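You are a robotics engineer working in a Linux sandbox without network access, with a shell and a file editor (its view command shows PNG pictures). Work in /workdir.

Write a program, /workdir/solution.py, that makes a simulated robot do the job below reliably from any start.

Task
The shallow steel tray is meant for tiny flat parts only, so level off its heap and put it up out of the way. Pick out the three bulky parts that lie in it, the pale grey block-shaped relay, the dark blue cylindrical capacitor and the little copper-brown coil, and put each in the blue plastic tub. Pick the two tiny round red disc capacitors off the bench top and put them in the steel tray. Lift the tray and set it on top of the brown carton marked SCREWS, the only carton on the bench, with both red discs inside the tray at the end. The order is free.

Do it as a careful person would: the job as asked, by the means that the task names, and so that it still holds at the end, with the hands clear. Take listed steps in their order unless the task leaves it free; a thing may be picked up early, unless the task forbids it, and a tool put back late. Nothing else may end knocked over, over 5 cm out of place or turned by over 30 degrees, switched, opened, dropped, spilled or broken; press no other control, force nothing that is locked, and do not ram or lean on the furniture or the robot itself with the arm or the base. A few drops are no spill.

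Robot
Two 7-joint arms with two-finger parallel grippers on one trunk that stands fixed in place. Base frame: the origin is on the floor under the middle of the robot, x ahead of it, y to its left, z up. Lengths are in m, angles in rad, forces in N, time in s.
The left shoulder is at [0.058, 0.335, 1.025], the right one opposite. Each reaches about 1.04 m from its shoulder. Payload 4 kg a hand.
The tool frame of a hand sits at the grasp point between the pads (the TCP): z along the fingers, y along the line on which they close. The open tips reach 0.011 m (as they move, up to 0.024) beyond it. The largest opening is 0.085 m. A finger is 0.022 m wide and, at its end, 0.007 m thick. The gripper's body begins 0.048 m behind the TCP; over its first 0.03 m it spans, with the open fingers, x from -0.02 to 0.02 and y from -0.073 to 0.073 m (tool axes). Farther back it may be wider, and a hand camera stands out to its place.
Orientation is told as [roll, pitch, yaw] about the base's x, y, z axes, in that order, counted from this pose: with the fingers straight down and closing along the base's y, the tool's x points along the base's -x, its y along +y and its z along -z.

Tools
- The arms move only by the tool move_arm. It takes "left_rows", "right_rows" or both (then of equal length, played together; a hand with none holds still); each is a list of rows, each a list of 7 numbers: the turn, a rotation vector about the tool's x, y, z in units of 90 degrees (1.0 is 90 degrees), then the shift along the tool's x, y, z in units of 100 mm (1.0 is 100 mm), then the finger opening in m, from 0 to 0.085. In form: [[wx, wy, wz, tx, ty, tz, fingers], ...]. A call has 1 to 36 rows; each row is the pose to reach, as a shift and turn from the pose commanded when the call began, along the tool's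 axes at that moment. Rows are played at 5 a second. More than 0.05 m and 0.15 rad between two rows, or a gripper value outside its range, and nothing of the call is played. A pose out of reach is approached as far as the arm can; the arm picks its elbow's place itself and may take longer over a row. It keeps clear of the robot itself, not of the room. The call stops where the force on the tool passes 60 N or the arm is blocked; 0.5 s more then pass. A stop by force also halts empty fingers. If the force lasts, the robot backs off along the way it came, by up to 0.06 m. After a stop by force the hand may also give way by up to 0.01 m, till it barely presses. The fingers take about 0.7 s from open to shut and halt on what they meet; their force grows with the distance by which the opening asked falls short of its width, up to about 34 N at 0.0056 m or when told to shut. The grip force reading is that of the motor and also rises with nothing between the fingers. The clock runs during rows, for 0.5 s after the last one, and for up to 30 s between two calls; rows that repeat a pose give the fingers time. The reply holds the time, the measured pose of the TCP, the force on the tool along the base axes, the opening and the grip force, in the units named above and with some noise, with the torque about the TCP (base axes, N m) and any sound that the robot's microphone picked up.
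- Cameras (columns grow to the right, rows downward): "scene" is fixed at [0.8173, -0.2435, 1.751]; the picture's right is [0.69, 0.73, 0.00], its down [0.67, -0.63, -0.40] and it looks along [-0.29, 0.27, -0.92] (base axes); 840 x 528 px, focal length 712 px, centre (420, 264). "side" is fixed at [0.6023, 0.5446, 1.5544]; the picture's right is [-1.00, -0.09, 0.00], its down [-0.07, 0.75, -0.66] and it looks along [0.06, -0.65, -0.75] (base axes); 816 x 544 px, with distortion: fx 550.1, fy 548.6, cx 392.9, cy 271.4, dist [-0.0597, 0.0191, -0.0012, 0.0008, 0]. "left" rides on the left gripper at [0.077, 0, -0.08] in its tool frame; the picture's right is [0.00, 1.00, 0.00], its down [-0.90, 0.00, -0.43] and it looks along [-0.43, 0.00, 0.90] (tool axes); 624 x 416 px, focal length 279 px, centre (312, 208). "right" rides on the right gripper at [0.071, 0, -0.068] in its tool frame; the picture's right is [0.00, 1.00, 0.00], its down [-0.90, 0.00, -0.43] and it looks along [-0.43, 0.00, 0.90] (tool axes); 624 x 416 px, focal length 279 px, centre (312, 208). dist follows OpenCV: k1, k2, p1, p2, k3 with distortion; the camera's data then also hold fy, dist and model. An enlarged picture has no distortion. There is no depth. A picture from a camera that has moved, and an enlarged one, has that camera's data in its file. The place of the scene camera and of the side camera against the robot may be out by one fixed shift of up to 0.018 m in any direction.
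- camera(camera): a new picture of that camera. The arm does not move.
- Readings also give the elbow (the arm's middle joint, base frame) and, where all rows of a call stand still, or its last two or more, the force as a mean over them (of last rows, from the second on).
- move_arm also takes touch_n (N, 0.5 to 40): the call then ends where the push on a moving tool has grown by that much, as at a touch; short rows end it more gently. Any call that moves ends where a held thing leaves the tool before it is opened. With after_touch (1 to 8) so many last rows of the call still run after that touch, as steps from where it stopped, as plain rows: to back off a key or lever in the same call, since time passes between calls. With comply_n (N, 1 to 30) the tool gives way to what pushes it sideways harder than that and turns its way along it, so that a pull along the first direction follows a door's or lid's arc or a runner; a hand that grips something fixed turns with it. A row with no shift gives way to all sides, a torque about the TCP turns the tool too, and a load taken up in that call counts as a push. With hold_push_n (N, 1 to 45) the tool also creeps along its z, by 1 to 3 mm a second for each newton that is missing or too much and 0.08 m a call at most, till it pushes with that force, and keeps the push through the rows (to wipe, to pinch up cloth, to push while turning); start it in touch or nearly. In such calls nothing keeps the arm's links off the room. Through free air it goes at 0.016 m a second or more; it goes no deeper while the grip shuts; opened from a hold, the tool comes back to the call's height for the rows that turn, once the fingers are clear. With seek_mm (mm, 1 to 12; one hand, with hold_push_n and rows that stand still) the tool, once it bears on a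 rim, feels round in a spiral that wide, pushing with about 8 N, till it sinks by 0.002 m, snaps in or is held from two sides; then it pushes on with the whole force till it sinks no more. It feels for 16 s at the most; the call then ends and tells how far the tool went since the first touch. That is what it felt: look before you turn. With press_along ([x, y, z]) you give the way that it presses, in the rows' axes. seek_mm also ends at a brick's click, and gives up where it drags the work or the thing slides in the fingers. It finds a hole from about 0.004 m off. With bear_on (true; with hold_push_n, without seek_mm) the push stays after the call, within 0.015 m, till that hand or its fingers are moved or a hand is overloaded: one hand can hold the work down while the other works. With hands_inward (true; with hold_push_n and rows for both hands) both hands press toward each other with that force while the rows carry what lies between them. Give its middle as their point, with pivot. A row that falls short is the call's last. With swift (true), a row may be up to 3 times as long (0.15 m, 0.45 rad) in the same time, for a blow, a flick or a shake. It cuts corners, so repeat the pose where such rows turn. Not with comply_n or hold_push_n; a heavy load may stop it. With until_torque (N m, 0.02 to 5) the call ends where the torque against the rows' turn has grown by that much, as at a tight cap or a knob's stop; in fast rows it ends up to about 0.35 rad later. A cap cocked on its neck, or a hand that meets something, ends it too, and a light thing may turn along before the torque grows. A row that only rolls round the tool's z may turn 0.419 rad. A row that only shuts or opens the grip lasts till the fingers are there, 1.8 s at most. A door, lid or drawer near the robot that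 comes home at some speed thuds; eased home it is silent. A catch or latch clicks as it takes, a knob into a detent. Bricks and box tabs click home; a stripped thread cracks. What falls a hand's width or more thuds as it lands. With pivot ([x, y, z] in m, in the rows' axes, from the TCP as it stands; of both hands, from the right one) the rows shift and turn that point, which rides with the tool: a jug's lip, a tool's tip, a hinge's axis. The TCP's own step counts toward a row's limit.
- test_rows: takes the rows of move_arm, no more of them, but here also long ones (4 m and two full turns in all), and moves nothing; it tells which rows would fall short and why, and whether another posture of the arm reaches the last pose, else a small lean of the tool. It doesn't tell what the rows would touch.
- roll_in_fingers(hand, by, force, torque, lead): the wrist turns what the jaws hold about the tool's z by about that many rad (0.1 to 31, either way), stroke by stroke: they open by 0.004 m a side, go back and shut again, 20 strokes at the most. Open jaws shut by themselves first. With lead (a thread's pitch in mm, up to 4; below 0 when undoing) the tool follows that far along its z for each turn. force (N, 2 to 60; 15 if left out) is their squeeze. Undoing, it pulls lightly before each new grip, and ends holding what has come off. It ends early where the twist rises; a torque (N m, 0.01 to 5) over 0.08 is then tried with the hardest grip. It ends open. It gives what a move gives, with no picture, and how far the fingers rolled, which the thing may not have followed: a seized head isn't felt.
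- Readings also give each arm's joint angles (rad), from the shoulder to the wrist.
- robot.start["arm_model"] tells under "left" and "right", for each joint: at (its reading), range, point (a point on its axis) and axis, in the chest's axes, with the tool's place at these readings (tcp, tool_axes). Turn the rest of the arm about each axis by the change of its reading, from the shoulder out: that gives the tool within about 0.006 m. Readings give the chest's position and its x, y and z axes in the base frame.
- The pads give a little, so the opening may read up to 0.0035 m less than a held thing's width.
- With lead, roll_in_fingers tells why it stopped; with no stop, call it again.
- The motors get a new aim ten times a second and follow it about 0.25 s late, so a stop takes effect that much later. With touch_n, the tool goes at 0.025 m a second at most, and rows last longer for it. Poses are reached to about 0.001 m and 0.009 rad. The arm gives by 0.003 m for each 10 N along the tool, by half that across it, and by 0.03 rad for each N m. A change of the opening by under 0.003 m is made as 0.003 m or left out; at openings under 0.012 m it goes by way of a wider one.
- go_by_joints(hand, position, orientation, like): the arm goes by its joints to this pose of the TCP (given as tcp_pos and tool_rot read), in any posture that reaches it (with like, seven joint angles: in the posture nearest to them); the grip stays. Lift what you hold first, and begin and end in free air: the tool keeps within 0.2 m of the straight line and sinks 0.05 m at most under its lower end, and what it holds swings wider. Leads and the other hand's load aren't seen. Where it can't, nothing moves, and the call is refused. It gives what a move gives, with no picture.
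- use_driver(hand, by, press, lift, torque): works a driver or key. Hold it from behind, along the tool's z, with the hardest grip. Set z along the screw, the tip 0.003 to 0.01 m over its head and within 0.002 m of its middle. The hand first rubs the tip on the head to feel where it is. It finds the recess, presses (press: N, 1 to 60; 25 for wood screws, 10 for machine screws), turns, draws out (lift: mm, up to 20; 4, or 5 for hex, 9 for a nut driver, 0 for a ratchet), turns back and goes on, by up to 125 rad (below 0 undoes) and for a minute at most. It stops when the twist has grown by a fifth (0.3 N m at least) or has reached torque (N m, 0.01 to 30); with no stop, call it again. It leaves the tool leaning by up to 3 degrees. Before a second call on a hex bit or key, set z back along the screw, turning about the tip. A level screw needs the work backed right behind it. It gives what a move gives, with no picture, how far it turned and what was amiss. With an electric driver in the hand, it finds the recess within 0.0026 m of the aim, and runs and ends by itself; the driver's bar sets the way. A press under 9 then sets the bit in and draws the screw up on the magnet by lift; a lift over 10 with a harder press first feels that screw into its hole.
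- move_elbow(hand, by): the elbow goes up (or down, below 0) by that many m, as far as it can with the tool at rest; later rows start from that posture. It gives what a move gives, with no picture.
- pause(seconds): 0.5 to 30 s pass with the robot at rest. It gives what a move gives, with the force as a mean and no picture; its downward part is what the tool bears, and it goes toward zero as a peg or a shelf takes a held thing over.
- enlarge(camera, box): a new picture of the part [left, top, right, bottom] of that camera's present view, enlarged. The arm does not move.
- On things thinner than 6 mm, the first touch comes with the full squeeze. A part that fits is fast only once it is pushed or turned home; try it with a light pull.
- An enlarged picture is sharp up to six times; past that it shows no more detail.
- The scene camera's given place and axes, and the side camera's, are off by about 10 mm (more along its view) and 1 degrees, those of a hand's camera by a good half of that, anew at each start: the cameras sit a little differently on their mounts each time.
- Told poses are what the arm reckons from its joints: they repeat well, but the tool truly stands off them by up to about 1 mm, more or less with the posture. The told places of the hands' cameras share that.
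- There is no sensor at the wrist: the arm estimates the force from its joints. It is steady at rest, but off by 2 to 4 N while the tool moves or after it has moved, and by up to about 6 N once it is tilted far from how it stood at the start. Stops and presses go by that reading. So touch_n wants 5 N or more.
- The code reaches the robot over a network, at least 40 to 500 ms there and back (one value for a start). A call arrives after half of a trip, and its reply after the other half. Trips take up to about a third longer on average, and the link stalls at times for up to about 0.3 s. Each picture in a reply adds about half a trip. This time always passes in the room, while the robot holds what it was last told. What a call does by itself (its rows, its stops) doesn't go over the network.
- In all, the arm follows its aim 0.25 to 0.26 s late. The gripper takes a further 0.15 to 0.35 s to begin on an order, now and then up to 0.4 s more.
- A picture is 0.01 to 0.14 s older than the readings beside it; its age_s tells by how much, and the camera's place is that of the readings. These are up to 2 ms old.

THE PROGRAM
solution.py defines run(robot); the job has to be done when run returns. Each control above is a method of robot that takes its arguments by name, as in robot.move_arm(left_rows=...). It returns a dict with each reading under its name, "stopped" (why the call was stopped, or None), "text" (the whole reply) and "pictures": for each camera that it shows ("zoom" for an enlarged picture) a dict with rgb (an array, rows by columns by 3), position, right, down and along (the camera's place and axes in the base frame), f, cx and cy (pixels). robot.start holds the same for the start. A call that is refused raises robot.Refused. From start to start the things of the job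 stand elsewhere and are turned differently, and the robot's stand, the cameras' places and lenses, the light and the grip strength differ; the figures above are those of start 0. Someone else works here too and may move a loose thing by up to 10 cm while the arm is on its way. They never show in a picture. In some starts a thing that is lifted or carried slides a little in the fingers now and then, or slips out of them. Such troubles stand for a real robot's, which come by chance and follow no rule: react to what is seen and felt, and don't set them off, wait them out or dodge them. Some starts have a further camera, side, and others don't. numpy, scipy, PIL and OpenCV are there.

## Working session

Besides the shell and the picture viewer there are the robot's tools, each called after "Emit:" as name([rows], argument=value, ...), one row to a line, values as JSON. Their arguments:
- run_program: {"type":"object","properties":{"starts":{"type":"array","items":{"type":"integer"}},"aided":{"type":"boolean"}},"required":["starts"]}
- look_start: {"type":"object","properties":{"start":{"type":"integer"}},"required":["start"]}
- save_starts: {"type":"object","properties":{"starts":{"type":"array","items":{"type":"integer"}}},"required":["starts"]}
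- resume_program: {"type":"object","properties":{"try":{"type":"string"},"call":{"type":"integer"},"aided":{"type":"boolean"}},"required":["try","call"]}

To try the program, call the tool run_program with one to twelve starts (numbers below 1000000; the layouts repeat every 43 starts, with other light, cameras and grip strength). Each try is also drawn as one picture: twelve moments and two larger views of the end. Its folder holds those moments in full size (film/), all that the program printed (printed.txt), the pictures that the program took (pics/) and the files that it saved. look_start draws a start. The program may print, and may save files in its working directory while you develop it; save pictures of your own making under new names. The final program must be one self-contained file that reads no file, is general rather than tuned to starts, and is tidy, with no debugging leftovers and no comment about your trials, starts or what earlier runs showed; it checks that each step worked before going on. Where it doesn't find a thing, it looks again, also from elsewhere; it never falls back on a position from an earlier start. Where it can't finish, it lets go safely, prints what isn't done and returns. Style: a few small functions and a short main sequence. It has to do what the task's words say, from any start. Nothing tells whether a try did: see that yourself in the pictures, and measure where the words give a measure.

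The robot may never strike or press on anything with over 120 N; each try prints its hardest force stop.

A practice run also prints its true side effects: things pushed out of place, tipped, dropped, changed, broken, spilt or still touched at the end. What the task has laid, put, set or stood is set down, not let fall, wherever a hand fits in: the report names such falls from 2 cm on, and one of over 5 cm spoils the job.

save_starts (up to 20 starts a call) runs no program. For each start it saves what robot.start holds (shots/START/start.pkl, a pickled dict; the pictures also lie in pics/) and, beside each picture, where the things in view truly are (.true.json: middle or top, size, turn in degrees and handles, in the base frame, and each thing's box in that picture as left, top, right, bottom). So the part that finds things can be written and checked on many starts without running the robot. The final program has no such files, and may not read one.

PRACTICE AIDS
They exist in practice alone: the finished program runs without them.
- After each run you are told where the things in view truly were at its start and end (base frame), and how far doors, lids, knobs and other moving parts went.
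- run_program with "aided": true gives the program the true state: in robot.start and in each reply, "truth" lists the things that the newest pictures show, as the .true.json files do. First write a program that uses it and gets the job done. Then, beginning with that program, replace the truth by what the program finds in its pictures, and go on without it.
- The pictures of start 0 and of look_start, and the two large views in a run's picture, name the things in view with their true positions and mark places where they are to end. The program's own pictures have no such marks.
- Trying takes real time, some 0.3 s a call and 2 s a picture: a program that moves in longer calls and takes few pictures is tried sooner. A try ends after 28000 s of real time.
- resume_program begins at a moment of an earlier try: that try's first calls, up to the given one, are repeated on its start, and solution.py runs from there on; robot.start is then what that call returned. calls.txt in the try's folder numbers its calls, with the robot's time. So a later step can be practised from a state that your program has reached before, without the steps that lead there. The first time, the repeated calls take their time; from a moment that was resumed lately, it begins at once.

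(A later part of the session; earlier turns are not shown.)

```bash
cd /workdir && cat src/a_geom.py src/b_vision.py
```

```text
"""Move the tray's bulky parts to the tub, put the two red discs in the tray, set it on the carton.

Everything is found with the hand cameras, which are first calibrated against the bench top.
Poses are 4x4 matrices in the base frame; lengths are in m and angles in rad.
"""
import itertools
import warnings
from dataclasses import dataclass, replace

import cv2
import numpy as np
from scipy.optimize import least_squares
from scipy.spatial.transform import Rotation

UP = np.array([0.0, 0.0, 1.0])
WRIST, REACH = 0.3095, 0.722    # TCP to wrist, and farthest wrist from the shoulder
MOST_SPIN = np.radians(128)     # of the camera's side, away from straight outward
HALF_PAD, WIDE = 0.011, 0.085
HOVER = 0.06                    # the last look is taken this far back from a grip
BENCH_GUESS = 0.76              # only aims the first pictures; the height is then measured
ATTEMPTS = 7

# Survey pictures: aim x, aim y (mirrored for the right hand), distance, spin and lean in degrees.
SURVEY = [(0.72, 0.22, 0.34, -110, 10), (0.72, 0.10, 0.28, -55, 15), (0.74, 0.05, 0.36, 0, 25),
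          (0.74, 0.30, 0.36, 0, 25), (0.68, 0.25, 0.30, 55, 15), (0.74, 0.20, 0.34, 105, 10)]


@dataclass(frozen=True)
class Shape:
    """How a kind of thing looks; a tone is log(R/G), log(G/B), log brightness against the bench."""
    name: str
    size: tuple         # length, width, height
    outline: float      # the height at which its outline shows from above
    tone: tuple
    spread: tuple       # how far its tone may stray
    least_score: float
    bite: float = 0.0   # the height at which the pads are centred on it
    wall: float = 0.0   # thickness of wall and floor, if it is hollow

    @property
    def bulky(self):
        return self.size[0] > 0.05


TRAY = Shape("tray", (.130, .090, .020), .019, (-.08, -.12, 0), (.07, .07, 9), .8, .011, .004)
TUB = Shape("tub", (.130, .070, .040), .040, (-.28, -.62, 0), (.2, .25, 9), .8, wall=.005)
CARTON = Shape("carton", (.190, .150, .090), .090, (.09, .15, .25), (.06, .07, .5), .7)
RELAY = Shape("relay", (.028, .020, .022), .022, (-.07, -.17, .5), (.05, .05, .25), .8, .009)
COIL = Shape("coil", (.016, .011, .011), .006, (.40, .21, 0), (.17, .17, 9), .8, .005)
CAPACITOR = Shape("capacitor", (.030, .014, .014), .007, (-.10, -.60, -.3), (.08, .2, .5), .8, .006)
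DISC = Shape("disc", (.009, .009, .004), .003, (.78, 0, 0), (.27, .2, 9), .9, .0006)


@dataclass(frozen=True)
class Thing:
    """A thing as it was seen: the middle of its foot and the heading of its length."""
    shape: Shape
    foot: np.ndarray
    yaw: float = 0.0
    score: float = 0.0

    @property
    def pose(self):
        return frame(self.foot, Rotation.from_euler("z", self.yaw))

    @property
    def support(self):
        """The height at which other things lie in it or on it."""
        return self.foot[2] + (self.shape.wall or self.shape.size[2])

    def covers(self, points, margin=0.0):
        """Which of the points are within its footprint, grown by the margin."""
        local = np.abs(apply(np.linalg.inv(self.pose), points))
        return (local[..., :2] < np.array(self.shape.size[:2]) / 2 + margin).all(-1)


# ---------------------------------------------------------------- geometry

def frame(position, rotation):
    """Poses from positions and rotations, one or many."""
    matrix = rotation.as_matrix()
    poses = np.zeros(matrix.shape[:-2] + (4, 4))
    poses[..., :3, :3], poses[..., :3, 3], poses[..., 3, 3] = matrix, position, 1
    return poses


def attitude(heading, lean=0.0, roll=0.0):
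    """Fingers down, with the camera's side toward the heading and the fingers leaning that way."""
    angles = np.broadcast_arrays(heading, -lean, roll + np.pi)
    return Rotation.from_euler("ZYX", np.stack(angles, -1))


def apply(poses, points):
    if poses.ndim == 2:
        return points @ poses[:3, :3].T + poses[:3, 3]
    return points @ poses[:, :3, :3].transpose(0, 2, 1) + poses[:, None, :3, 3]


def shifted(poses, offset):
    poses = poses.copy()
    poses[..., :3, 3] += offset
    return poses


def backed(poses, distance):
    return shifted(poses, -np.asarray(distance)[..., None] * poses[..., :3, 2])


def wrap(angle, period=2 * np.pi):
    return (angle + period / 2) % period - period / 2


def plane(centre, half, cell):
    """A level square grid of points; its rows run along x and its columns along y."""
    steps = np.arange(-round(half / cell), round(half / cell) + 1) * cell
    return centre + np.stack(np.broadcast_arrays(steps[:, None], steps, 0.0), -1)


def combinations(*choices):
    return np.array(list(itertools.product(*choices))).T


def block(low, high, spacing):
    """Points that fill a box."""
    counts = np.ceil(np.abs(np.subtract(high, low)) / spacing).astype(int) + 1
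    return combinations(*map(np.linspace, low, high, counts)).T


def tip(opening):
    """How far the finger tips reach beyond the TCP."""
    return np.sqrt(0.0572 ** 2 - (opening / 2 - 0.005) ** 2) - 0.0332


def fingers(opening):
    """Points on the fingers, as a list of convex pieces from the pads back to the links."""
    inner, end = opening / 2, tip(opening)
    boxes = [((-.011, inner, end), (.011, inner + .007, end - .036), (.004, .004, .006)),
             ((-.007, inner + .008, end - .006), (.007, inner + .013, end - .036), .007),
             ((-.012, inner + .010, end - .039), (.012, inner + .021, end - .042), .011),
             ((-.014, inner + .005, end - .044), (.014, inner + .031, end - .05), .01),
             ((-.020, 0, -.045), (.020, max(.062, inner + .031), -.07), .02)]
    return [block(*box) * (1, side, 1) for box in boxes for side in (-1, 1)]


def gripper(opening):
    """Points on the fingers, the gripper's body and its camera."""
    return np.vstack([*fingers(opening), block((-.04, -.04, -.095), (.093, .04, -.08), .027)])


# ---------------------------------------------------------------- seeing

def tones(rgb):
    red, green, blue = np.log(rgb.astype(np.float32) + 8).transpose(2, 0, 1)
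    return np.dstack([red - green, green - blue, (red + green + blue) / 3])


def camera_pose(picture):
    axes = np.column_stack([picture[axis] for axis in ("right", "down", "along")])
    return frame(picture["position"], Rotation.from_matrix(axes))


def blur(image, sigma):
    return cv2.GaussianBlur(image, (0, 0), sigma)


class View:
    """A hand camera's picture; hidden lists the convex pieces of the hand and its load."""

    def __init__(self, picture, head, hidden):
        self.rgb, self.focal = picture["rgb"], picture["f"]
        self.centre = np.array([picture["cx"], picture["cy"]]) - 0.5
        self.head, self.hidden = head, hidden
        self.camera = self.told = camera_pose(picture)
        self.tone = None

    def corrected(self, error):
        """The camera's true pose, given the shift and turn of its mount."""
        mount = frame(error[:3], Rotation.from_rotvec(error[3:6]))
        return self.head @ mount @ np.linalg.inv(self.head) @ self.told

    def develop(self, error, bench_tone):
        """Apply the calibration and blank out what the hand hides."""
        self.camera = self.corrected(error)
        mask = np.zeros(self.rgb.shape[:2], np.uint8)
        for points in self.hidden:
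            hull = cv2.convexHull(self.pixels(points).astype(np.int32))
            cv2.fillConvexPoly(mask, hull, 1)
            cv2.polylines(mask, [hull], True, 1, int(self.focal / 25))
        self.tone = blur(tones(self.rgb) - np.float32(bench_tone), 0.6)
        self.tone[mask > 0] = np.nan
        return self

    def pixels(self, points):
        local = apply(np.linalg.inv(self.camera), points)
        return self.focal * local[..., :2] / np.maximum(local[..., 2:], 0.01) + self.centre

    def sample(self, grid):
        """The tones at a grid of points; NaN where the picture doesn't show them."""
        return cv2.remap(self.tone, self.pixels(grid).astype(np.float32), None,
                         cv2.INTER_LINEAR, borderValue=[np.nan] * 3)


def matched_rays(views):
    """For each feature that two views share: their indices, and its ray in either camera."""
    sift = cv2.SIFT_create(2000, contrastThreshold=0.015, enable_precise_upscale=True)
    features = [sift.detectAndCompute(cv2.cvtColor(view.rgb, cv2.COLOR_RGB2GRAY), None)
                for view in views]
    pairs, rays = [], []
    for pair in itertools.combinations(range(len(views)), 2):
        for best, second in cv2.BFMatcher().knnMatch(*(features[i][1] for i in pair), k=2):
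            if best.distance < 0.8 * second.distance:
                pairs.append(pair)
                rays.append([[*(features[i][0][k].pt - views[i].centre) / views[i].focal, 1]
                             for i, k in zip(pair, (best.queryIdx, best.trainIdx))])
    return np.array(pairs), np.array(rays)


def calibrate(views):
    """The error of the camera's mount and points on the bench top, or None if the views don't agree."""
    pairs, rays = matched_rays(views)

    def sights(error, chosen):
        cameras = np.array([view.corrected(error) for view in views])[pairs[chosen]]
        return cameras[..., :3, 3], np.einsum("nkab,nkb->nka", cameras[..., :3, :3], rays[chosen])

    def crossings(error, chosen=slice(None)):
        origin, ray = sights(error, chosen)
        normal, base = np.cross(ray[:, 0], ray[:, 1]), origin[:, 1] - origin[:, 0]
        area = np.linalg.norm(normal, axis=1)
        depth = (np.cross(base, ray[:, 1]) * normal).sum(1) / area ** 2
        return (base * normal).sum(1) / area, origin[:, 0, 2] + depth * ray[:, 0, 2]

    def on_bench(error):
        origin, ray = sights(error, likely)
        return origin + ray * ((error[6] - origin[..., 2]) / ray[..., 2])[..., None]

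    gap, height = crossings(np.zeros(6))
    likely = (abs(gap) < 0.025) & (abs(height - BENCH_GUESS) < 0.15)
    rough = least_squares(lambda error: crossings(error, likely)[0] * 1000, np.zeros(6),
                          loss="cauchy", f_scale=0.5, x_scale=0.01, bounds=(-0.04, 0.04)).x
    gap, height = crossings(rough)
    likely &= abs(gap) < 0.0015
    bench = max(height[likely], key=lambda z: (abs(height[likely] - z) < 0.002).sum(), default=0)
    likely &= abs(height - bench) < 0.003
    if likely.sum() < 60:
        return None
    fit = least_squares(lambda error: np.diff(on_bench(error)[..., :2], axis=1).ravel() * 1000,
                        [*rough, bench], loss="cauchy", f_scale=0.4, x_scale=0.01)
    return (fit.x[:6], on_bench(fit.x)[:, 0]) if np.median(abs(fit.fun)) < 0.5 else None


def bench_tone(views, error, points):
    """The usual tone of the bench top round those of its points that lie straight ahead."""
    points = points[np.argsort(abs(points[:, 1]))[:len(points) // 4]]
    patches = points[:, None] + block((-0.008, -0.008, 0), (0.008, 0.008, 0), 0.004)
    return np.nanmedian([view.develop(error, 0).sample(patches) for view in views], (0, 1, 2))


def evidence(views, shape, grid, cell):
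    """Over all views: how like the shape each point is coloured, and the tone's steps in x, y."""
    reach = max(1, round(0.0007 / cell))
    layers = []
    for view in views:
        tone = view.sample(grid)
        likeness = np.exp(-(((tone - shape.tone) / shape.spread) ** 2).sum(-1) / 2)
        steps = [np.roll(tone, reach, axis) - np.roll(tone, -reach, axis) for axis in (0, 1)]
        layers.append(np.dstack([likeness, *steps]).astype(np.float32))
    seen = np.isfinite(layers).sum(0)
    return np.float32(np.nansum(layers, 0) / (0.75 * seen + 0.25 * len(views)))


def outline_scores(layers, yaw, length, width):
    """How well a rectangle of this size (in cells) fits at each cell, by colour and by edges."""
    size = layers.shape[:2]
    turn = cv2.getRotationMatrix2D(((size[0] - 1) / 2,) * 2, -np.degrees(yaw), 1)
    layers = cv2.warpAffine(layers, turn, size)

    def mean(image, rows, columns):
        return cv2.blur(image, (int(columns) // 2 * 2 + 1, int(rows) // 2 * 2 + 1))

    def edges(steps, rows, columns, axis, span):
        strength = np.linalg.norm(mean(steps, rows, columns), axis=-1)
        strength /= strength + 0.2
        return sum(np.roll(strength, side * round(span / 2), axis) for side in (-1, 1))

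    rim = 0.25 * width + 2
    share = length * width / ((length + rim) * (width + rim))
    inside = mean(layers[..., 0], length, width)
    around = (mean(layers[..., 0], length + rim, width + rim) - share * inside) / (1 - share)
    along = np.float32(np.cos(yaw)) * layers[..., 1:4] + np.float32(np.sin(yaw)) * layers[..., 4:]
    across = np.float32(np.cos(yaw)) * layers[..., 4:] - np.float32(np.sin(yaw)) * layers[..., 1:4]
    sides = edges(along, 1, 0.7 * width, 0, length) + edges(across, 0.8 * length, 1, 1, width)
    return cv2.warpAffine(inside - around + sides / 4, turn, size, flags=cv2.WARP_INVERSE_MAP | 1)


def best_fit(views, shape, centre, radius, cell, yaws, allowed):
    length, width, _ = shape.size
    grid = plane(centre, radius + 0.8 * length, cell)
    layers = evidence(views, shape, grid + shape.outline * UP, cell)
    barred = (np.linalg.norm(grid - centre, axis=-1) > radius) | ~allowed(grid)
    fits = []
    for yaw in yaws:
        scores = outline_scores(layers, yaw, length / cell, width / cell)
        scores[barred] = -1
        fits.append(Thing(shape, grid.reshape(-1, 3)[scores.argmax()], yaw, scores.max()))
    return max(fits, key=lambda thing: thing.score)


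def anywhere(points):
    return np.ones(points.shape[:-1], bool)


def outside(things, margin):
    """A test for points that none of the things covers."""
    return lambda points: anywhere(points) & ~np.any([t.covers(points, margin) for t in things], 0)


def locate(views, shape, centre, radius, allowed=anywhere, sure=1.0):
    """The best match for the shape standing at the centre's height within the radius, or None."""
    cell = min(shape.size[1] / 9, 0.002)
    turns = 1 if shape is DISC else 45 if shape.bulky else 12
    rough = best_fit(views, shape, centre, radius, cell, np.arange(turns) * np.pi / turns, allowed)
    yaws = rough.yaw + np.linspace(-1, 1, min(turns, 13)) * np.pi / turns
    fine = best_fit(views, shape, rough.foot, 2.5 * cell, cell / 4, yaws, allowed)
    return fine if fine.score > sure * shape.least_score else None


def is_round(views, disc):
    """Whether the red patch is a disc of the right size, and not a switch or a wire."""
    cell = 0.0004
    red = evidence(views, DISC, plane(disc.foot + DISC.outline * UP, 0.011, cell), cell)[..., 0] > 0.3
    if red.sum() < 100:
        return False
    narrow, wide = 4 * cell * np.sqrt(np.linalg.eigvalsh(np.cov(np.nonzero(red))))
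    return 0.0075 < narrow and wide < 0.0125 and wide < 1.35 * narrow


def lead_heading(views, disc):
    """The way that a disc's two bright wire leads point."""
    cell, headings = 0.0002, np.radians(np.arange(0, 360, 2))[:, None]
    grid = plane(disc.foot + 0.002 * UP, 0.015, cell)
    blue = [view.sample(grid) @ np.float32([-1 / 3, -2 / 3, 1]) for view in views]
    thin = np.nanmean([cv2.morphologyEx(blur(image, 0.8), cv2.MORPH_TOPHAT, np.ones((7, 7)))
                       for image in blue], 0)
    thin = np.sqrt(np.nan_to_num(thin, posinf=0, neginf=0).clip(0))
    out = np.linspace(0.0055, 0.012, 20)
    support = 1.0
    for side in (-1, 1):
        lead = (out + 1j * side * (0.001 + 0.075 * out)) * np.exp(1j * headings) / cell
        columns, rows = (np.float32(part + len(grid) // 2) for part in (lead.imag, lead.real))
        support = support * cv2.remap(thin, columns, rows, cv2.INTER_LINEAR).mean(1)
    return headings[support.argmax(), 0]


def relief(views, grid):
    """Heights above the grid: of bulky things by stereo, and of small litter by its contrast."""
    heights, costs = np.arange(0, 0.05, 0.002), []
    for height in heights:
        samples = [view.sample(grid + height * UP) for view in views]
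        gaps = [first - second for first, second in itertools.combinations(samples, 2)]
        gap = np.nanmean([abs(gap - np.nanmedian(gap[::4, ::4], (0, 1))).sum(-1) for gap in gaps], 0)
        costs.append(blur(np.nan_to_num(gap, nan=np.nanmedian(gap)), 1.5))
    costs = np.array(costs)
    costs[1:] = 1.25 * costs[1:] + np.median(costs[0]) * (0.2 + 15 * heights[1:, None, None])
    tall = cv2.morphologyEx(np.float32(heights[costs.argmin(0)]), cv2.MORPH_OPEN, np.ones((7, 7)))
    flat = np.nan_to_num(np.nanmean([view.sample(grid + 0.001 * UP) for view in views], 0))
    usual = cv2.medianBlur(np.uint8((flat * 60 + 128).clip(0, 255)), 21) / 60 - 128 / 60
    litter = np.linalg.norm((flat - usual) * (2, 2, 1), axis=-1) > 0.4
    return np.maximum(tall, 0.0035 * litter)
```

```bash
cd /workdir && cat src/c_arm.py src/d_plan.py
```

```text
# ---------------------------------------------------------------- moving

class Arm:
    """One arm with its gripper and its hand camera."""

    def __init__(self, robot, side):
        self.robot, self.side, self.reading = robot, side, robot.start
        self.sign = 1 if side == "left" else -1
        self.shoulder = np.add(robot.start["chest position"], (0.058, 0.335 * self.sign, 0))
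        self.mount = np.linalg.inv(self.pose) @ camera_pose(robot.start["pictures"][side])
        self.calibration = None     # the mount's error and the bench's tone
        self.opening = WIDE
        self.load = None

    @property
    def pose(self):
        turn = Rotation.from_euler("xyz", self.reading[f"{self.side}_tool_rot"])
        return frame(self.reading[f"{self.side}_tcp_pos"], turn * Rotation.from_euler("y", np.pi))

    @property
    def width(self):
        return self.reading[f"{self.side}_grip_width"]

    def holds(self, grip):
        gone = "left the tool" in (self.reading["stopped"] or "")
        return not gone and grip.squeeze + 0.0012 < self.width < grip.width + 0.014

    def bearing(self, points):
        return np.arctan2(points[..., 1] - self.shoulder[1], points[..., 0] - self.shoulder[0])

    def wrist(self, poses):
        return poses[..., :3, 3] - WRIST * poses[..., :3, 2] - self.shoulder

    def reaches(self, poses):
        heading = np.arctan2(poses[..., 1, 0], poses[..., 0, 0])
        spin = wrap(heading - self.bearing(poses[..., :3, 3]))
        return (np.linalg.norm(self.wrist(poses), axis=-1) < REACH) & (abs(spin) < MOST_SPIN)

    def drawn_in(self, pose):
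        """The pose, moved toward the shoulder if it is out of reach."""
        wrist = self.wrist(pose)
        allowed = np.sqrt((REACH + 0.006) ** 2 - wrist[2] ** 2) / np.hypot(*wrist[:2])
        return shifted(pose, min(allowed - 1, 0) * wrist * (1, 1, 0))

    def unfold(self, pose):
        """A pose as place, lean and spin, which can be blended without overwinding the wrist."""
        axis = np.cross(pose[:3, 2], UP)
        lean = axis / np.sinc(np.arccos(min(-pose[2, 2], 1)) / np.pi)
        x, y, _ = Rotation.from_rotvec(-lean).apply(pose[:3, 0])
        middle = self.bearing(pose[:3, 3]) - 0.4 * self.sign
        return np.r_[pose[:3, 3], lean, middle + wrap(np.arctan2(y, x) - middle)]

    def go(self, *waypoints, step=0.04, rest=2, **guard):
        """Move through the waypoints; returns why the move was stopped, or None."""
        path = []
        for start, end in itertools.pairwise(map(self.unfold, [self.pose, *waypoints])):
            count = max(np.linalg.norm((end - start)[:3]) / step,
                        np.linalg.norm((end - start)[3:]) / (3 * max(step, 0.01)))
            path += list(np.linspace(start, end, int(count) + 2)[1:])
        path = np.array(path + path[-1:] * rest)
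        poses = frame(path[:, :3], Rotation.from_rotvec(path[:, 3:6]) * attitude(path[:, 6]))
        for chunk in np.array_split(poses, len(poses) // 36 + 1):
            moves = np.linalg.inv(self.pose) @ chunk
            turns = Rotation.from_matrix(moves[:, :3, :3]).as_rotvec() / (np.pi / 2)
            rows = np.column_stack([turns, moves[:, :3, 3] * 10, np.full(len(chunk), self.opening)])
            self.reading = self.robot.move_arm(**{f"{self.side}_rows": rows.tolist()}, **guard)
            if self.load and not self.holds(self.load.grip):
                self.load = None
                return "the load is gone"
            if self.reading["stopped"]:
                break
        return self.reading["stopped"]

    def travel(self, target, height, opening=None):
        """Go up, across with the TCP at this height or more, and down to the target."""
        up, over = (self.drawn_in(shifted(pose, max(height - pose[2, 3], 0) * UP))
                    for pose in (self.pose, target))
        if self.load or opening in (None, self.opening):
            return self.go(up, over, self.drawn_in(target), step=0.02 if self.load else 0.04)
        self.go(up, rest=0)
        self.opening = opening
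        return self.go(over, rest=3) or self.go(self.drawn_in(target))

    def set_fingers(self, opening):
        self.opening = opening
        self.go(self.pose, rest=4)

    def touch_down(self, pose, force=5):
        """Go gently along the fingers till they meet something; returns how far above the pose."""
        self.go(backed(pose, 0.006), step=0.005, rest=0, touch_n=force + 3)
        self.go(backed(pose, -0.006), step=0.0015, rest=0, touch_n=force)
        return self.pose[2, 3] - pose[2, 3]

    def viewpoint(self, point, distance, spin=0.0, lean=0.445):
        """The pose that puts the camera this far from the point; by default right above it."""
        bearing = self.bearing(point)
        pose = frame(point, attitude(bearing, lean) * Rotation.from_euler("z", -spin))
        camera = pose @ self.mount
        return shifted(pose, point - camera[:3, 3] - distance * camera[:3, 2])

    def look(self, point=None, zoom=1):
        """A picture from where the hand is, enlarged round the point."""
        pose = self.pose
        head = pose @ self.mount
        if zoom == 1:
            picture = self.robot.camera(camera=self.side)["pictures"][self.side]
        else:
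            whole = View(self.robot.start["pictures"][self.side], head, [])
            whole.camera, size = head, np.array(whole.rgb.shape[1::-1])
            middle = whole.pixels(point).clip(size / zoom / 2, size - size / zoom / 2)
            box = np.r_[middle - size / zoom / 2, middle + size / zoom / 2].astype(int).tolist()
            picture = self.robot.enlarge(camera=self.side, box=box)["pictures"]["zoom"]
        pieces = fingers(self.width) + ([self.load.points] if self.load else [])
        view = View(picture, head, [apply(pose, piece) for piece in pieces])
        return view.develop(*self.calibration) if self.calibration else view

    def park(self, height):
        self.travel(frame((0.42, 0.45 * self.sign, height + 0.15), attitude(0.0)), height, WIDE)


# ---------------------------------------------------------------- choosing poses

LEANS = np.radians(np.arange(-30, 46, 2.5))


@dataclass(frozen=True)
class Grip:
    """A way to take a thing: the spot between the pads and their heading, in the thing's frame."""
    spot: tuple
    heading: float
    width: float
    slack: float = 0.010    # the fingers come down this much wider
    squeeze: float = 0.0    # the opening asked for to hold it
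    cost: float = 0.0


GRIPS = {
    RELAY: [Grip((0, 0), 0, .020), Grip((0, 0), np.pi / 2, .028, cost=.2)],
    COIL: [Grip((0, 0), 0, .0115), Grip((0, 0), 0, .0115, .005, cost=.2),
           Grip((0, 0), np.pi / 2, .018, slack=.018, cost=1.5)],
    CAPACITOR: [Grip((0, 0), 0, .0145), Grip((0, 0), 0, .0145, .005, cost=.2),
                Grip((0, 0), np.pi / 2, .033, slack=.018, cost=1.5)],
    DISC: [Grip((0, 0), 0, .009, .007, .006), Grip((.004, 0), np.pi / 2, .0165, .0075, .012, .5)],
    TRAY: [Grip((x, y), 0, .003, .014, cost=12 * abs(x))
           for x in (-.03, -.015, 0, .015, .03) for y in (-.043, .043)]
    + [Grip((x, y), np.pi / 2, .003, .014, cost=.4 + 12 * abs(y))
       for x in (-.063, .063) for y in (-.015, 0, .015)],
}


@dataclass(frozen=True)
class Load:
    """What a hand holds: the thing as it lay, the grip, and the tool's pose as it was taken."""
    thing: Thing
    grip: Grip
    taken: np.ndarray

    @property
    def points(self):
        """Points on the thing, in the tool's frame."""
        length, width, height = self.thing.shape.size
        box = block((-length / 2, -width / 2, 0), (length / 2, width / 2, height), length / 5)
        return apply(np.linalg.inv(self.taken) @ self.thing.pose, box)

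    @property
    def release(self):
        return self.grip.width + 0.007


class Terrain:
    """How crowded the space above a spot is, layer by layer."""
    CELL, HALF, LAYER = 0.001, 0.13, 0.002

    def __init__(self, centre, things, views=(), target=None):
        self.centre, grid = centre, plane(centre, self.HALF, self.CELL)
        top = np.zeros(grid.shape[:2])
        if target:
            top = target.foot[2] + relief(views, plane(target.foot, self.HALF, self.CELL))
            leads = 0.004 * (target.shape is DISC)
            top[replace(target, foot=apply(target.pose, np.array([leads, 0, 0])))
                .covers(grid, 0.006 if target.shape.bulky else 0.002 + leads)] = centre[2]
        for thing in sorted(things, key=lambda thing: thing.foot[2]):
            top[thing.covers(grid)] = thing.foot[2] + thing.shape.size[2]
            top[thing.covers(grid, -thing.shape.wall)] = thing.support
        layers = []
        for height in np.arange(0.002, 0.1, self.LAYER):
            solid = np.uint8(top > centre[2] + height)
            room = (cv2.distanceTransform(1 - solid, cv2.DIST_L2, 3)
                    - cv2.distanceTransform(solid, cv2.DIST_L2, 3)) * self.CELL
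            margin, weight = (0.003, 0.5) if height < 0.005 else (0.006 + height / 15, 3)
            layers.append(weight * (1 - room / margin).clip(0, 3) ** 2)
        self.crowding = np.array(layers + [0 * layers[0]])

    def cost(self, points):
        x, y, z = np.moveaxis(points - self.centre, -1, 0)
        index = np.array([(z - 0.002) / self.LAYER, (x + self.HALF) / self.CELL + 0.5,
                          (y + self.HALF) / self.CELL + 0.5]).astype(int)
        cells = np.ravel_multi_index(index, self.crowding.shape, mode="clip")
        return self.crowding.take(cells).max(-1)


def cheapest(arm, terrain, poses, costs, points):
    """Of the poses, slid along the fingers to stand on the floor, the best in reach and its cost."""
    lowest = (poses[:, 2, :3] @ points.T).min(1) + poses[:, 2, 3]
    poses = backed(poses, (lowest - terrain.centre[2]) / poses[:, 2, 2])
    order = np.argsort(costs)
    order = order[arm.reaches(poses[order])]
    best, least = None, np.inf
    for chunk in np.array_split(order, len(order) // 500 + 1):
        if len(chunk) and costs[chunk[0]] < least:
            totals = costs[chunk] + terrain.cost(apply(poses[chunk], points))
            if totals.min() < least:
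                best, least = poses[chunk[totals.argmin()]], totals.min()
    return least, best


def plan_pick(arm, terrain, thing, failed, leans=LEANS):
    """The clearest pose and grip for the thing, unlike the poses that failed."""
    shape, plans = thing.shape, []
    skews = [0] if shape is TRAY else np.radians([-10, -5, 0, 5, 10])
    rolls = [0] if shape in (TRAY, DISC) else np.radians([-10, -5, 0, 5, 10])
    flip, skew, lean, roll = combinations([0, np.pi], skews, leans, rolls)
    for grip in GRIPS[shape]:
        poses = frame(apply(thing.pose, np.r_[grip.spot, shape.bite]),
                      attitude(thing.yaw + grip.heading + flip + skew, lean, roll))
        along = np.minimum(shape.bite / 2 / np.sin(abs(lean) + 1e-6), HALF_PAD)
        poses = shifted(poses, (np.copysign(HALF_PAD - along, lean))[:, None] * poses[:, :3, 0])
        costs = grip.cost + 2 * (abs(lean) - 0.3) ** 2 + 0.1 * (lean < 0) + 8 * skew ** 2 + 12 * roll ** 2
        for pose in failed:
            costs = costs + np.exp(-((poses[:, :3, :3] - pose[:3, :3]) ** 2).sum((1, 2)) / 0.1) / 2
        points = np.vstack([gripper(grip.width + grip.slack), *fingers(grip.width)[:2]])
        plans.append((*cheapest(arm, terrain, poses, costs, points), grip))
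    return min(plans, key=lambda plan: plan[0])


def plan_put(arm, terrain, container, spots):
    """The clearest pose that sets the load on one of the spots (x, y, cost) of the container."""
    load = arm.load
    _, lean, roll = Rotation.from_matrix(load.taken[:3, :3] * (1, -1, -1)).as_euler("ZYX")
    tilts = [0] if load.thing.shape is TRAY else np.radians(np.arange(-30, 31, 7.5))
    spot, turn, more_lean, more_roll = combinations(
        range(len(spots)), np.radians(np.arange(0, 360, 10)), tilts, tilts)
    spots = np.array(spots)[spot.astype(int)]
    middle = apply(container.pose, spots * (1, 1, 0))
    middle[:, 2] = container.support + load.thing.shape.size[2] / 2
    poses = frame(middle, attitude(container.yaw + turn, more_lean - lean, more_roll + roll))
    poses = shifted(poses, -poses[:, :3, :3] @ load.points.mean(0))
    spin = wrap(container.yaw + turn - arm.bearing(middle))
    costs = spots[:, 2] + 2 * (more_lean ** 2 + more_roll ** 2) + 0.03 * spin ** 2
    return cheapest(arm, terrain, poses, costs, np.vstack([gripper(load.release), load.points]))[1]


def free_spots(container, shape, contents):
    """Spots (x, y, cost) in the container, kept apart from what lies there."""
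    if shape is TRAY:
        return [(x, y, 15 * np.hypot(x, y)) for x in (-.03, -.015, 0, .015, .03)
                for y in (-.015, 0, .015)]
    best = 0.015 if shape is DISC else 0.035 * (shape is not CAPACITOR)
    spots = []
    for x, y in itertools.product(np.linspace(-.04, .04, 11), (-.008, 0, .008)):
        point = apply(container.pose, np.array([x, y, 0]))
        taken = any(thing.covers(point, 0.018) for thing in contents)
        spots.append((x, y, 8 * abs(abs(x) - best) + 10 * abs(y) + taken))
    return spots
```

```bash
cd /workdir && cat src/e_job.py src/z_dev.py; cat lg.py; cat sm.sh build.sh ed.py
```

```text
# ---------------------------------------------------------------- the job

PARTS = (RELAY, COIL, CAPACITOR)


class Job:
    """Both arms, and what is known about the bench."""

    def __init__(self, robot):
        self.left, self.right = Arm(robot, "left"), Arm(robot, "right")
        self.active = self.left
        self.bench = BENCH_GUESS
        self.known = {}         # the latest sight of each kind of thing
        self.contents = {}      # what was last seen in each container
        self.first, self.latest, self.checked = {}, {}, {}  # surveys, and spots since looked at

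    @property
    def high(self):
        """A height of the TCP at which the hand and its load clear everything."""
        return self.bench + CARTON.size[2] + 0.06

    def fixtures(self, but=None):
        return [thing for shape, thing in self.known.items() if shape.bulky and shape is not but]

    def grounded(self, point, shape):
        """The point, at the height where a thing of this shape would stand there."""
        under = [thing.support for thing in self.fixtures(shape) if thing.covers(point)
                 and (not shape.bulky or (shape, thing.shape) == (TRAY, CARTON))]
        return np.r_[point[:2], max(under, default=self.bench)]

    def use(self, arm):
        """Get the other arm out of the way, and calibrate this one if it is new to the job."""
        if arm is not self.active:
            self.active.park(self.high)
            self.active = arm
        views = []
        for nearer in (0, 0.03, -0.03):
            if arm.calibration:
                break
            views += self.survey(arm, nearer)
            if result := calibrate(views):
                error, points = result
                arm.calibration = error, bench_tone(views, error, points)
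                self.first[arm] = self.latest[arm] = [v.develop(*arm.calibration) for v in views]
                self.bench = points[0, 2] if arm is self.right else self.bench
                arm.bench = points[0, 2]
        if arm.calibration:
            self.bench = arm.bench
        return arm.calibration is not None

    def survey(self, arm, nearer=0.0):
        """Wide pictures of this arm's side of the bench, from several sides."""
        views = []
        for x, y, distance, spin, lean in SURVEY:
            point = np.array([x - nearer, y * arm.sign, self.bench])
            pose = arm.viewpoint(point, distance, np.radians(spin) * arm.sign, np.radians(lean))
            arm.travel(pose, self.high, WIDE)
            views.append(arm.look())
        return views

    def overlook(self, arm, point, zoom):
        """Three pictures from above the point; a held tray stays level and off to the side."""
        above, spread = arm.viewpoint(point, 0.26), 0.025
        if arm.load and arm.load.thing.shape is TRAY:
            above, spread = shifted(arm.pose, (point - arm.pose[:3, 3]) * (1, 1, 0) + 0.05 * UP), 0.07
        views = []
        for offset in ((0, -1, 0), (0, 1, 0), (-1.8, 0, 0)):
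            arm.travel(shifted(above, spread * np.array(offset)), self.high, WIDE)
            views.append(arm.look(point, zoom))
        return views

    def candidates(self, arm, shape, allowed):
        """Where to look for a thing: where it last was, then by the last survey, then by a new one."""
        if shape in self.known:
            yield self.known[shape].foot
        for fresh in (False, True):
            if fresh:
                self.latest[arm], self.checked = self.survey(arm), {}
            checked = self.checked.setdefault(shape, [])
            areas = [(np.array([0.75, 0.15 * arm.sign, self.bench]), 0.42)]
            if fresh and CARTON in self.known and shape not in (TUB, CARTON):
                areas.append((self.known[CARTON].foot + CARTON.size[2] * UP, 0.12))
            for centre, radius in areas * (3 if fresh or shape is DISC else 1):
                thing = locate(self.latest[arm], shape, centre, radius,
                               lambda points: allowed(points) & outside(checked, 0.01)(points), 0.6)
                if thing:
                    checked.append(thing)
                    yield thing.foot

    def is_genuine(self, arm, thing, views):
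        """False for look-alikes: red things that aren't discs, and parts never seen in the tray."""
        if thing.shape is DISC:
            return is_round(views, thing)
        if thing.shape.bulky or any(box.covers(thing.foot) for box in self.fixtures()):
            return True
        return locate(self.first[arm], thing.shape, thing.foot, 0.005) is None

    def find(self, arm, shape, allowed=anywhere):
        """The thing as seen from close above, and those views; (None, None) if it is nowhere."""
        for point in self.candidates(arm, shape, allowed):
            point = self.grounded(point, shape)
            zoom = 3 if shape is DISC else 1 if shape.bulky else 1.6
            views = self.overlook(arm, point, zoom)
            thing = locate(views, shape, point, 0.13 if shape.bulky else 0.2 / zoom - 0.03, allowed)
            if thing and self.is_genuine(arm, thing, views):
                yaw = lead_heading(views, thing) if shape is DISC else thing.yaw
                self.known[shape] = replace(thing, foot=self.grounded(thing.foot, shape), yaw=yaw)
                return self.known[shape], views
        return None, None

    def look_into(self, container, views):
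        """Note what lies in or on the container."""
        box, found = self.known[container], []
        floor = np.r_[box.foot[:2], box.support]
        for shape in {TUB: PARTS, TRAY: (*PARTS, DISC, DISC), CARTON: (TRAY,)}[container]:
            free = outside([thing for thing in found if thing.shape is shape], 0.003)
            thing = locate(views, shape, floor, 0.07, lambda p: box.covers(p, -0.005) & free(p))
            found += [thing] if thing else []
        self.contents[container] = found

    def confirm(self, arm, thing):
        """One more look from where the hand is: the thing's offset, or None if it has moved."""
        shape = thing.shape
        views = [arm.look(thing.foot, 1 if shape.bulky else 3 if shape is DISC else 2)]
        if shape.bulky:
            here = best_fit(views, shape, thing.foot, 0.005, 0.002, [thing.yaw], anywhere)
            rival = best_fit(views, shape, thing.foot, 0.11, 0.002, thing.yaw + np.linspace(-.6, .6, 9), anywhere)
            _p('    here %.2f rival %.2f' % (here.score, rival.score), np.round((rival.foot - thing.foot) * 1000))
            return np.zeros(3) if here.score > max(0.25, rival.score - 0.25) else None
        seen = locate(views, shape, thing.foot, 0.02, sure=0.8)
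        if seen and np.linalg.norm(seen.foot - thing.foot) < 0.005:
            if shape is DISC or abs(wrap(seen.yaw - thing.yaw, np.pi)) < 0.2:
                return seen.foot - thing.foot
        return None

    def pick(self, arm, thing, views, failed):
        """Try once to take the thing; arm.load tells whether it is held."""
        others, leans = self.fixtures(thing.shape), LEANS
        if thing.shape is TRAY:
            far = np.linalg.norm((self.known[CARTON].foot - arm.shoulder)[:2])
            others += self.contents.get(TRAY, [])
            leans = LEANS[np.sin(LEANS) >= np.clip((far - 0.68) / WRIST, 0, 0.6)]
        elif tray := locate(views, TRAY, self.known[TRAY].foot, 0.11):
            self.known[TRAY] = tray
            self.look_into(TRAY, views)
            others = self.fixtures() + [part for part in self.contents[TRAY]
                                        if not part.covers(thing.foot)]
        _, pose, grip = plan_pick(arm, Terrain(thing.foot + thing.shape.wall * UP, others, views, thing), thing, failed, leans)
        if pose is None:
            return
        opening = grip.width + grip.slack
        arm.travel(backed(pose, HOVER), self.high, opening)
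        offset = self.confirm(arm, thing)
        if offset is None:
            return
        pose, thing = shifted(pose, offset), replace(thing, foot=thing.foot + offset)
        if arm.touch_down(pose) < 0.006:
            arm.go(backed(arm.pose, -0.0005 if thing.shape is DISC else thing.shape.bite / 4))
            arm.set_fingers(grip.squeeze)
            if arm.holds(grip):
                arm.load = Load(thing, grip, arm.pose)
                arm.go(arm.drawn_in(shifted(arm.pose, 0.015 * UP)), step=0.005)
        if not arm.load:
            failed.append(pose)
            self.let_go(arm, opening)

    def let_go(self, arm, opening):
        arm.load = None
        arm.set_fingers(opening)
        arm.go(backed(arm.pose, 0.045), step=0.015, rest=0)

    def carry_height(self, start, end):
        """Low, so that a slipping thing falls little, unless the carton is near the way."""
        way = np.linspace(start[:3, 3], end[:3, 3], 20)
        return self.high if self.known[CARTON].covers(way, 0.07).any() else self.bench + 0.09

    def put(self, arm, container):
        """Set the load down in the container, looking for that again if it has moved."""
        load = arm.load
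        for tries_left in (3, 2, 1, 0):
            box, contents = self.known[container], self.contents.get(container, [])
            terrain = Terrain(np.r_[box.foot[:2], box.support],
                              self.fixtures(load.thing.shape) + contents)
            pose = plan_put(arm, terrain, box, free_spots(box, load.thing.shape, contents))
            if pose is not None:
                arm.travel(backed(pose, HOVER), self.carry_height(arm.pose, pose))
                offset = self.confirm(arm, box) if arm.load else None
                if offset is not None:
                    above = arm.touch_down(shifted(pose, offset), 9 if load.thing.shape is TRAY else 5)
                    if arm.load: self.confirm(arm, box)
                    if above < 0.012 or not tries_left:
                        self.let_go(arm, load.release)
            if arm.load and (views := self.find(arm, container)[1]):
                self.look_into(container, views)
            if not arm.load:
                break
        else:
            self.put_back(arm)
        self.known[load.thing.shape] = replace(load.thing, foot=self.grounded(apply(arm.pose, load.points.mean(0)), load.thing.shape))

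    def put_back(self, arm):
        """Return the load to where it was taken from."""
        load = arm.load
        arm.travel(backed(load.taken, HOVER), self.high)
        arm.touch_down(load.taken)
        self.let_go(arm, load.release)

    def count(self, arm, shape, container):
        """How many things of the shape a new look shows in the container."""
        _, views = self.find(arm, container)
        if views is None:
            return 0
        self.look_into(container, views)
        return sum(thing.shape is shape for thing in self.contents[container])

    def deliver(self, arm, shape, container, wanted=1):
        """Bring things of the shape to the container till that many are seen in it."""
        failed, misses = [], 0
        for _ in range(ATTEMPTS * wanted):
            box = self.known[container]
            thing, views = self.find(arm, shape, outside([box], -0.02 * (shape is TRAY)))
            if thing:
                self.pick(arm, thing, views, failed)
                if not arm.load:
                    continue
                self.put(arm, container)
                failed = []
            before = sum(thing.shape is shape for thing in self.contents.get(container, []))
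            now = self.count(arm, shape, container)
            if now >= wanted:
                return True
            if now > before:
                self.known.pop(shape, None)
            misses += thing is None
            if misses == 2:
                break
        return False

    def find_fixtures(self):
        """Find the carton, the tub and the tray; the parts are expected in the tray."""
        if not all(self.find(self.right, shape)[0] for shape in (CARTON, TUB, TRAY)):
            return False
        self.known.update({shape: Thing(shape, self.known[TRAY].foot) for shape in PARTS})
        return True


def work(job, todo):
    """Do the steps, striking each off the list once it is seen to be done."""
    if not (job.use(job.right) and job.find_fixtures()):
        return
    for shape in PARTS:
        if job.deliver(job.right, shape, TUB):
            todo.remove(f"{shape.name} in the tub")
    if job.use(job.left):
        job.deliver(job.left, DISC, TRAY, 2)
    job.use(job.right)
    if job.deliver(job.right, TRAY, CARTON):
        todo.remove("tray on the carton")
    if job.count(job.right, DISC, TRAY) == 2 or job.deliver(job.right, DISC, TRAY, 2):
        todo.remove("both discs in the tray")


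def run(robot):
    warnings.simplefilter("ignore", RuntimeWarning)     # unseen points are NaN on purpose
    job = Job(robot)
    todo = [f"{shape.name} in the tub" for shape in PARTS]
    todo += ["both discs in the tray", "tray on the carton"]
    try:
        work(job, todo)
    except robot.Refused as reason:
        print("The robot refused a call:", reason)
    if job.active.load:
        job.put_back(job.active)
    job.active.park(job.high)
    print("Not done: " + ", ".join(todo) if todo else "All done.")


# ======== development hooks
import pickle, time, traceback
_LOG={'views':[],'locate':[]}; _f=open('dev.txt','w'); _S={}
def _p(*a):
    print(*a,file=_f,flush=True)
NAMES={TRAY:'parts tray',TUB:'blue parts tub',CARTON:'spares box',RELAY:'relay',COIL:'choke coil',CAPACITOR:'capacitor',DISC:'disc capacitor'}
def _true(T,shape):
    o=[]
    for t in T:
        if t['name']==NAMES[shape] and (shape is not DISC or t['size'][0]>.0165):
            a=np.radians(t['yaw']); k={COIL:.004,CAPACITOR:.004,DISC:-.004}.get(shape,0)
            o.append((np.array(t['centre'])+k*np.array([np.cos(a),np.sin(a),0]),a+(np.pi/2 if shape in(CARTON,RELAY) else 0)))
    return o
def _err(f,T):
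    s='%s %.2f @(%.3f %.3f %.3f %.0f)'%(f.shape.name,f.score,*f.foot,np.degrees(f.yaw)); o=_true(T,f.shape)
    if o:
        c,a=min(o,key=lambda o:np.linalg.norm(o[0][:2]-f.foot[:2]))
        s+=' err(%.1f %.1f %.0f)'%(*(f.foot-c)[:2]*1000,np.degrees(wrap(f.yaw-a,np.pi)))
    return s
class _R:
    def __init__(s,r): s.r=r; s.start=r.start; s.Refused=r.Refused; s.n=0; s.t=0; s.truth=[]
    def __getattr__(s,k):
        def f(**kw):
            o=getattr(s.r,k)(**kw); s.n+=1; s.t=o.get('time_s',s.t); s.truth=o.get('truth',[])
            if k=='move_arm':
                x=[l[:110] for l in o['text'].split('\n') if not l.startswith(('left_','right_','chest','time_s','left joints','right joints')) and 'changed by as much' not in l and l.strip()]
                if x: _p('      !!',s.n,x)
            return o
        return f
_look=Arm.look
def _look2(self,*a,**k):
    v=_look(self,*a,**k); v.id=len(_LOG['views']); v.truth=_S['r'].truth; v.side=self.side
    _LOG['views'].append(dict(png=cv2.imencode('.png',v.rgb)[1],focal=v.focal,centre=v.centre,head=v.head,told=v.told,hidden=v.hidden,truth=v.truth,side=v.side,call=_S['r'].n)); return v
Arm.look=_look2
_locate=locate
def locate(views,shape,centre,radius,allowed=anywhere,sure=1.0):
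    f=_locate(views,shape,centre,radius,allowed,-9); ok=f.score>sure*shape.least_score
    _LOG['locate'].append(([v.id for v in views],shape.name,centre,radius,sure,f.foot,f.yaw,f.score))
    _p('    v%d+%d r%.2f'%(views[0].id,len(views),radius),'  ' if ok else 'no',_err(f,[t for v in views for t in v.truth])); return f if ok else None
def _wrap(owner,name,fmt):
    g=getattr(owner,name) if owner else globals()[name]
    def f(*a,**k):
        t=time.process_time(); o=g(*a,**k); _p('[%d %.0fs]'%(_S['r'].n,_S['r'].t),name,fmt(o,*a,**k),'cpu %.1f'%(time.process_time()-t)); return o
    setattr(owner,name,f) if owner else globals().__setitem__(name,f)
def _ps(p):
    if p is None: return 'None'
    h,l,r=Rotation.from_matrix(p[:3,:3]*(1,-1,-1)).as_euler('ZYX',degrees=True); return '(%.3f %.3f %.3f) h%.0f l%.0f r%.0f'%(*p[:3,3],h,-l,r)
_wrap(None,'calibrate',lambda o,*a:o and (np.round(o[0]*1000,1).tolist(),len(o[1]),round(o[1][0,2],4)))
_wrap(None,'plan_pick',lambda o,*a:'%s cost %.2f %s w%.4f spot %s'%(a[2].shape.name,o[0],_ps(o[1]),o[2].width,o[2].spot))
_ch=cheapest
def cheapest(*a):
    o=_ch(*a); _S['c']=o[0]; return o
_wrap(None,'plan_put',lambda o,*a:'cost %.2f %s'%(_S['c'],_ps(o)))
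_wrap(None,'is_round',lambda o,*a:o)
_wrap(None,'lead_heading',lambda o,v,d:_err(replace(d,yaw=o),[t for w in v for t in w.truth]))
_wrap(Arm,'touch_down',lambda o,s,*a:'%.1f mm F%s'%(o*1000,s.reading[s.side+'_force']))
_wrap(Arm,'set_fingers',lambda o,s,w:'%.4f -> %.4f f%.0f'%(w,s.width,s.reading[s.side+'_grip_force']))
_wrap(Job,'pick',lambda o,s,arm,*a:'HELD %.4f'%arm.width if arm.load else 'FAILED')
_wrap(Job,'confirm',lambda o,*a:'MOVED' if o is None else np.round(o*1000,1))
_wrap(Job,'survey',lambda o,*a:'')
_wrap(Job,'count',lambda o,s,arm,sh,c:'%s in %s: %d'%(sh.name,c.name,o))
_wrap(Job,'deliver',lambda o,s,arm,sh,*a:'%s %s ========'%(sh.name,o))
_ji=Job.__init__
def _ji2(s,r): _ji(s,r); _S['job']=s
Job.__init__=_ji2
_run=run
def run(robot):
    _S['r']=_R(robot); t=time.time()
    try: _run(_S['r'])
    except Exception: _p(traceback.format_exc()); print(traceback.format_exc())
    j=_S['job']; _LOG['cal']={a.side:(a.calibration,getattr(a,'bench',None)) for a in(j.left,j.right)}
    _p('real',round(time.time()-t),'pics',len(_LOG['views'])); pickle.dump(_LOG,open('log.pkl','wb'))
import pickle,time,warnings,sys,glob
warnings.simplefilter('ignore')
exec(''.join(open(f).read() for f in sorted(glob.glob('/workdir/src/[a-e]_*.py'))))
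_d=open('/workdir/src/z_dev.py').read(); exec(_d[_d.index('NAMES='):_d.index('class _R')])
from mont import mont
np.set_printoptions(precision=3,suppress=True,linewidth=200)
SH={s.name:s for s in NAMES}
class Log:
    def __init__(s,run):
        s.d=pickle.load(open(glob.glob(f'/workdir/runs/{run}*/log.pkl')[0],'rb')); s.n=len(s.d['views'])
    def __getitem__(s,i):
        if not isinstance(i,int): return [s[k] for k in (range(*i.indices(s.n)) if isinstance(i,slice) else i)]
        r=s.d['views'][i]; v=View.__new__(View); v.__dict__.update(r); v.rgb=cv2.imdecode(r['png'],1); v.camera=v.told; v.id=i
        c=s.d['cal'][v.side][0]; return v.develop(*c) if c else v
def pic(v):
    im=np.ascontiguousarray(np.uint8(v.rgb*(1-.3*np.isnan(v.tone)))[...,::-1]); cv2.putText(im,str(v.id),(5,25),0,.8,(0,255,255),2); return im
if __name__=='__main__':
    L=Log(sys.argv[1]); ids=[int(x) for x in sys.argv[2:]]; mont([pic(L[i]) for i in ids],'/tmp/m.png',3 if len(ids)<7 else 4,624 if len(ids)<7 else 470)
#!/bin/bash
# summary of runs: ./sm.sh 013 014 ...
for r in "$@"; do for d in /workdir/runs/${r}_*; do echo "== $(basename $d) $(tail -1 $d/dev.txt) $(tail -1 $d/printed.txt)"; grep -E 'FAILED|MOVED|!!|False|Traceback|Error|None' $d/dev.txt | cut -c1-140; done; done
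#!/bin/bash
cd /workdir; if [ "$1" = final ]; then cat src/[a-e]_*.py > solution.py; else cat src/[a-e]_*.py src/z_dev.py > solution.py; fi; python3 -m py_compile solution.py && wc -l solution.py
def sub(f,*pairs):
    f='/workdir/src/'+f; s=open(f).read()
    for a,b in zip(pairs[::2],pairs[1::2]):
        assert a in s,(f,a); s=s.replace(a,b)
    open(f,'w').write(s)
def cut(f,a,b,new):
    f='/workdir/src/'+f; s=open(f).read(); i=s.index(a); j=s.index(b,i) if b else len(s); open(f,'w').write(s[:i]+new+s[j:])
```

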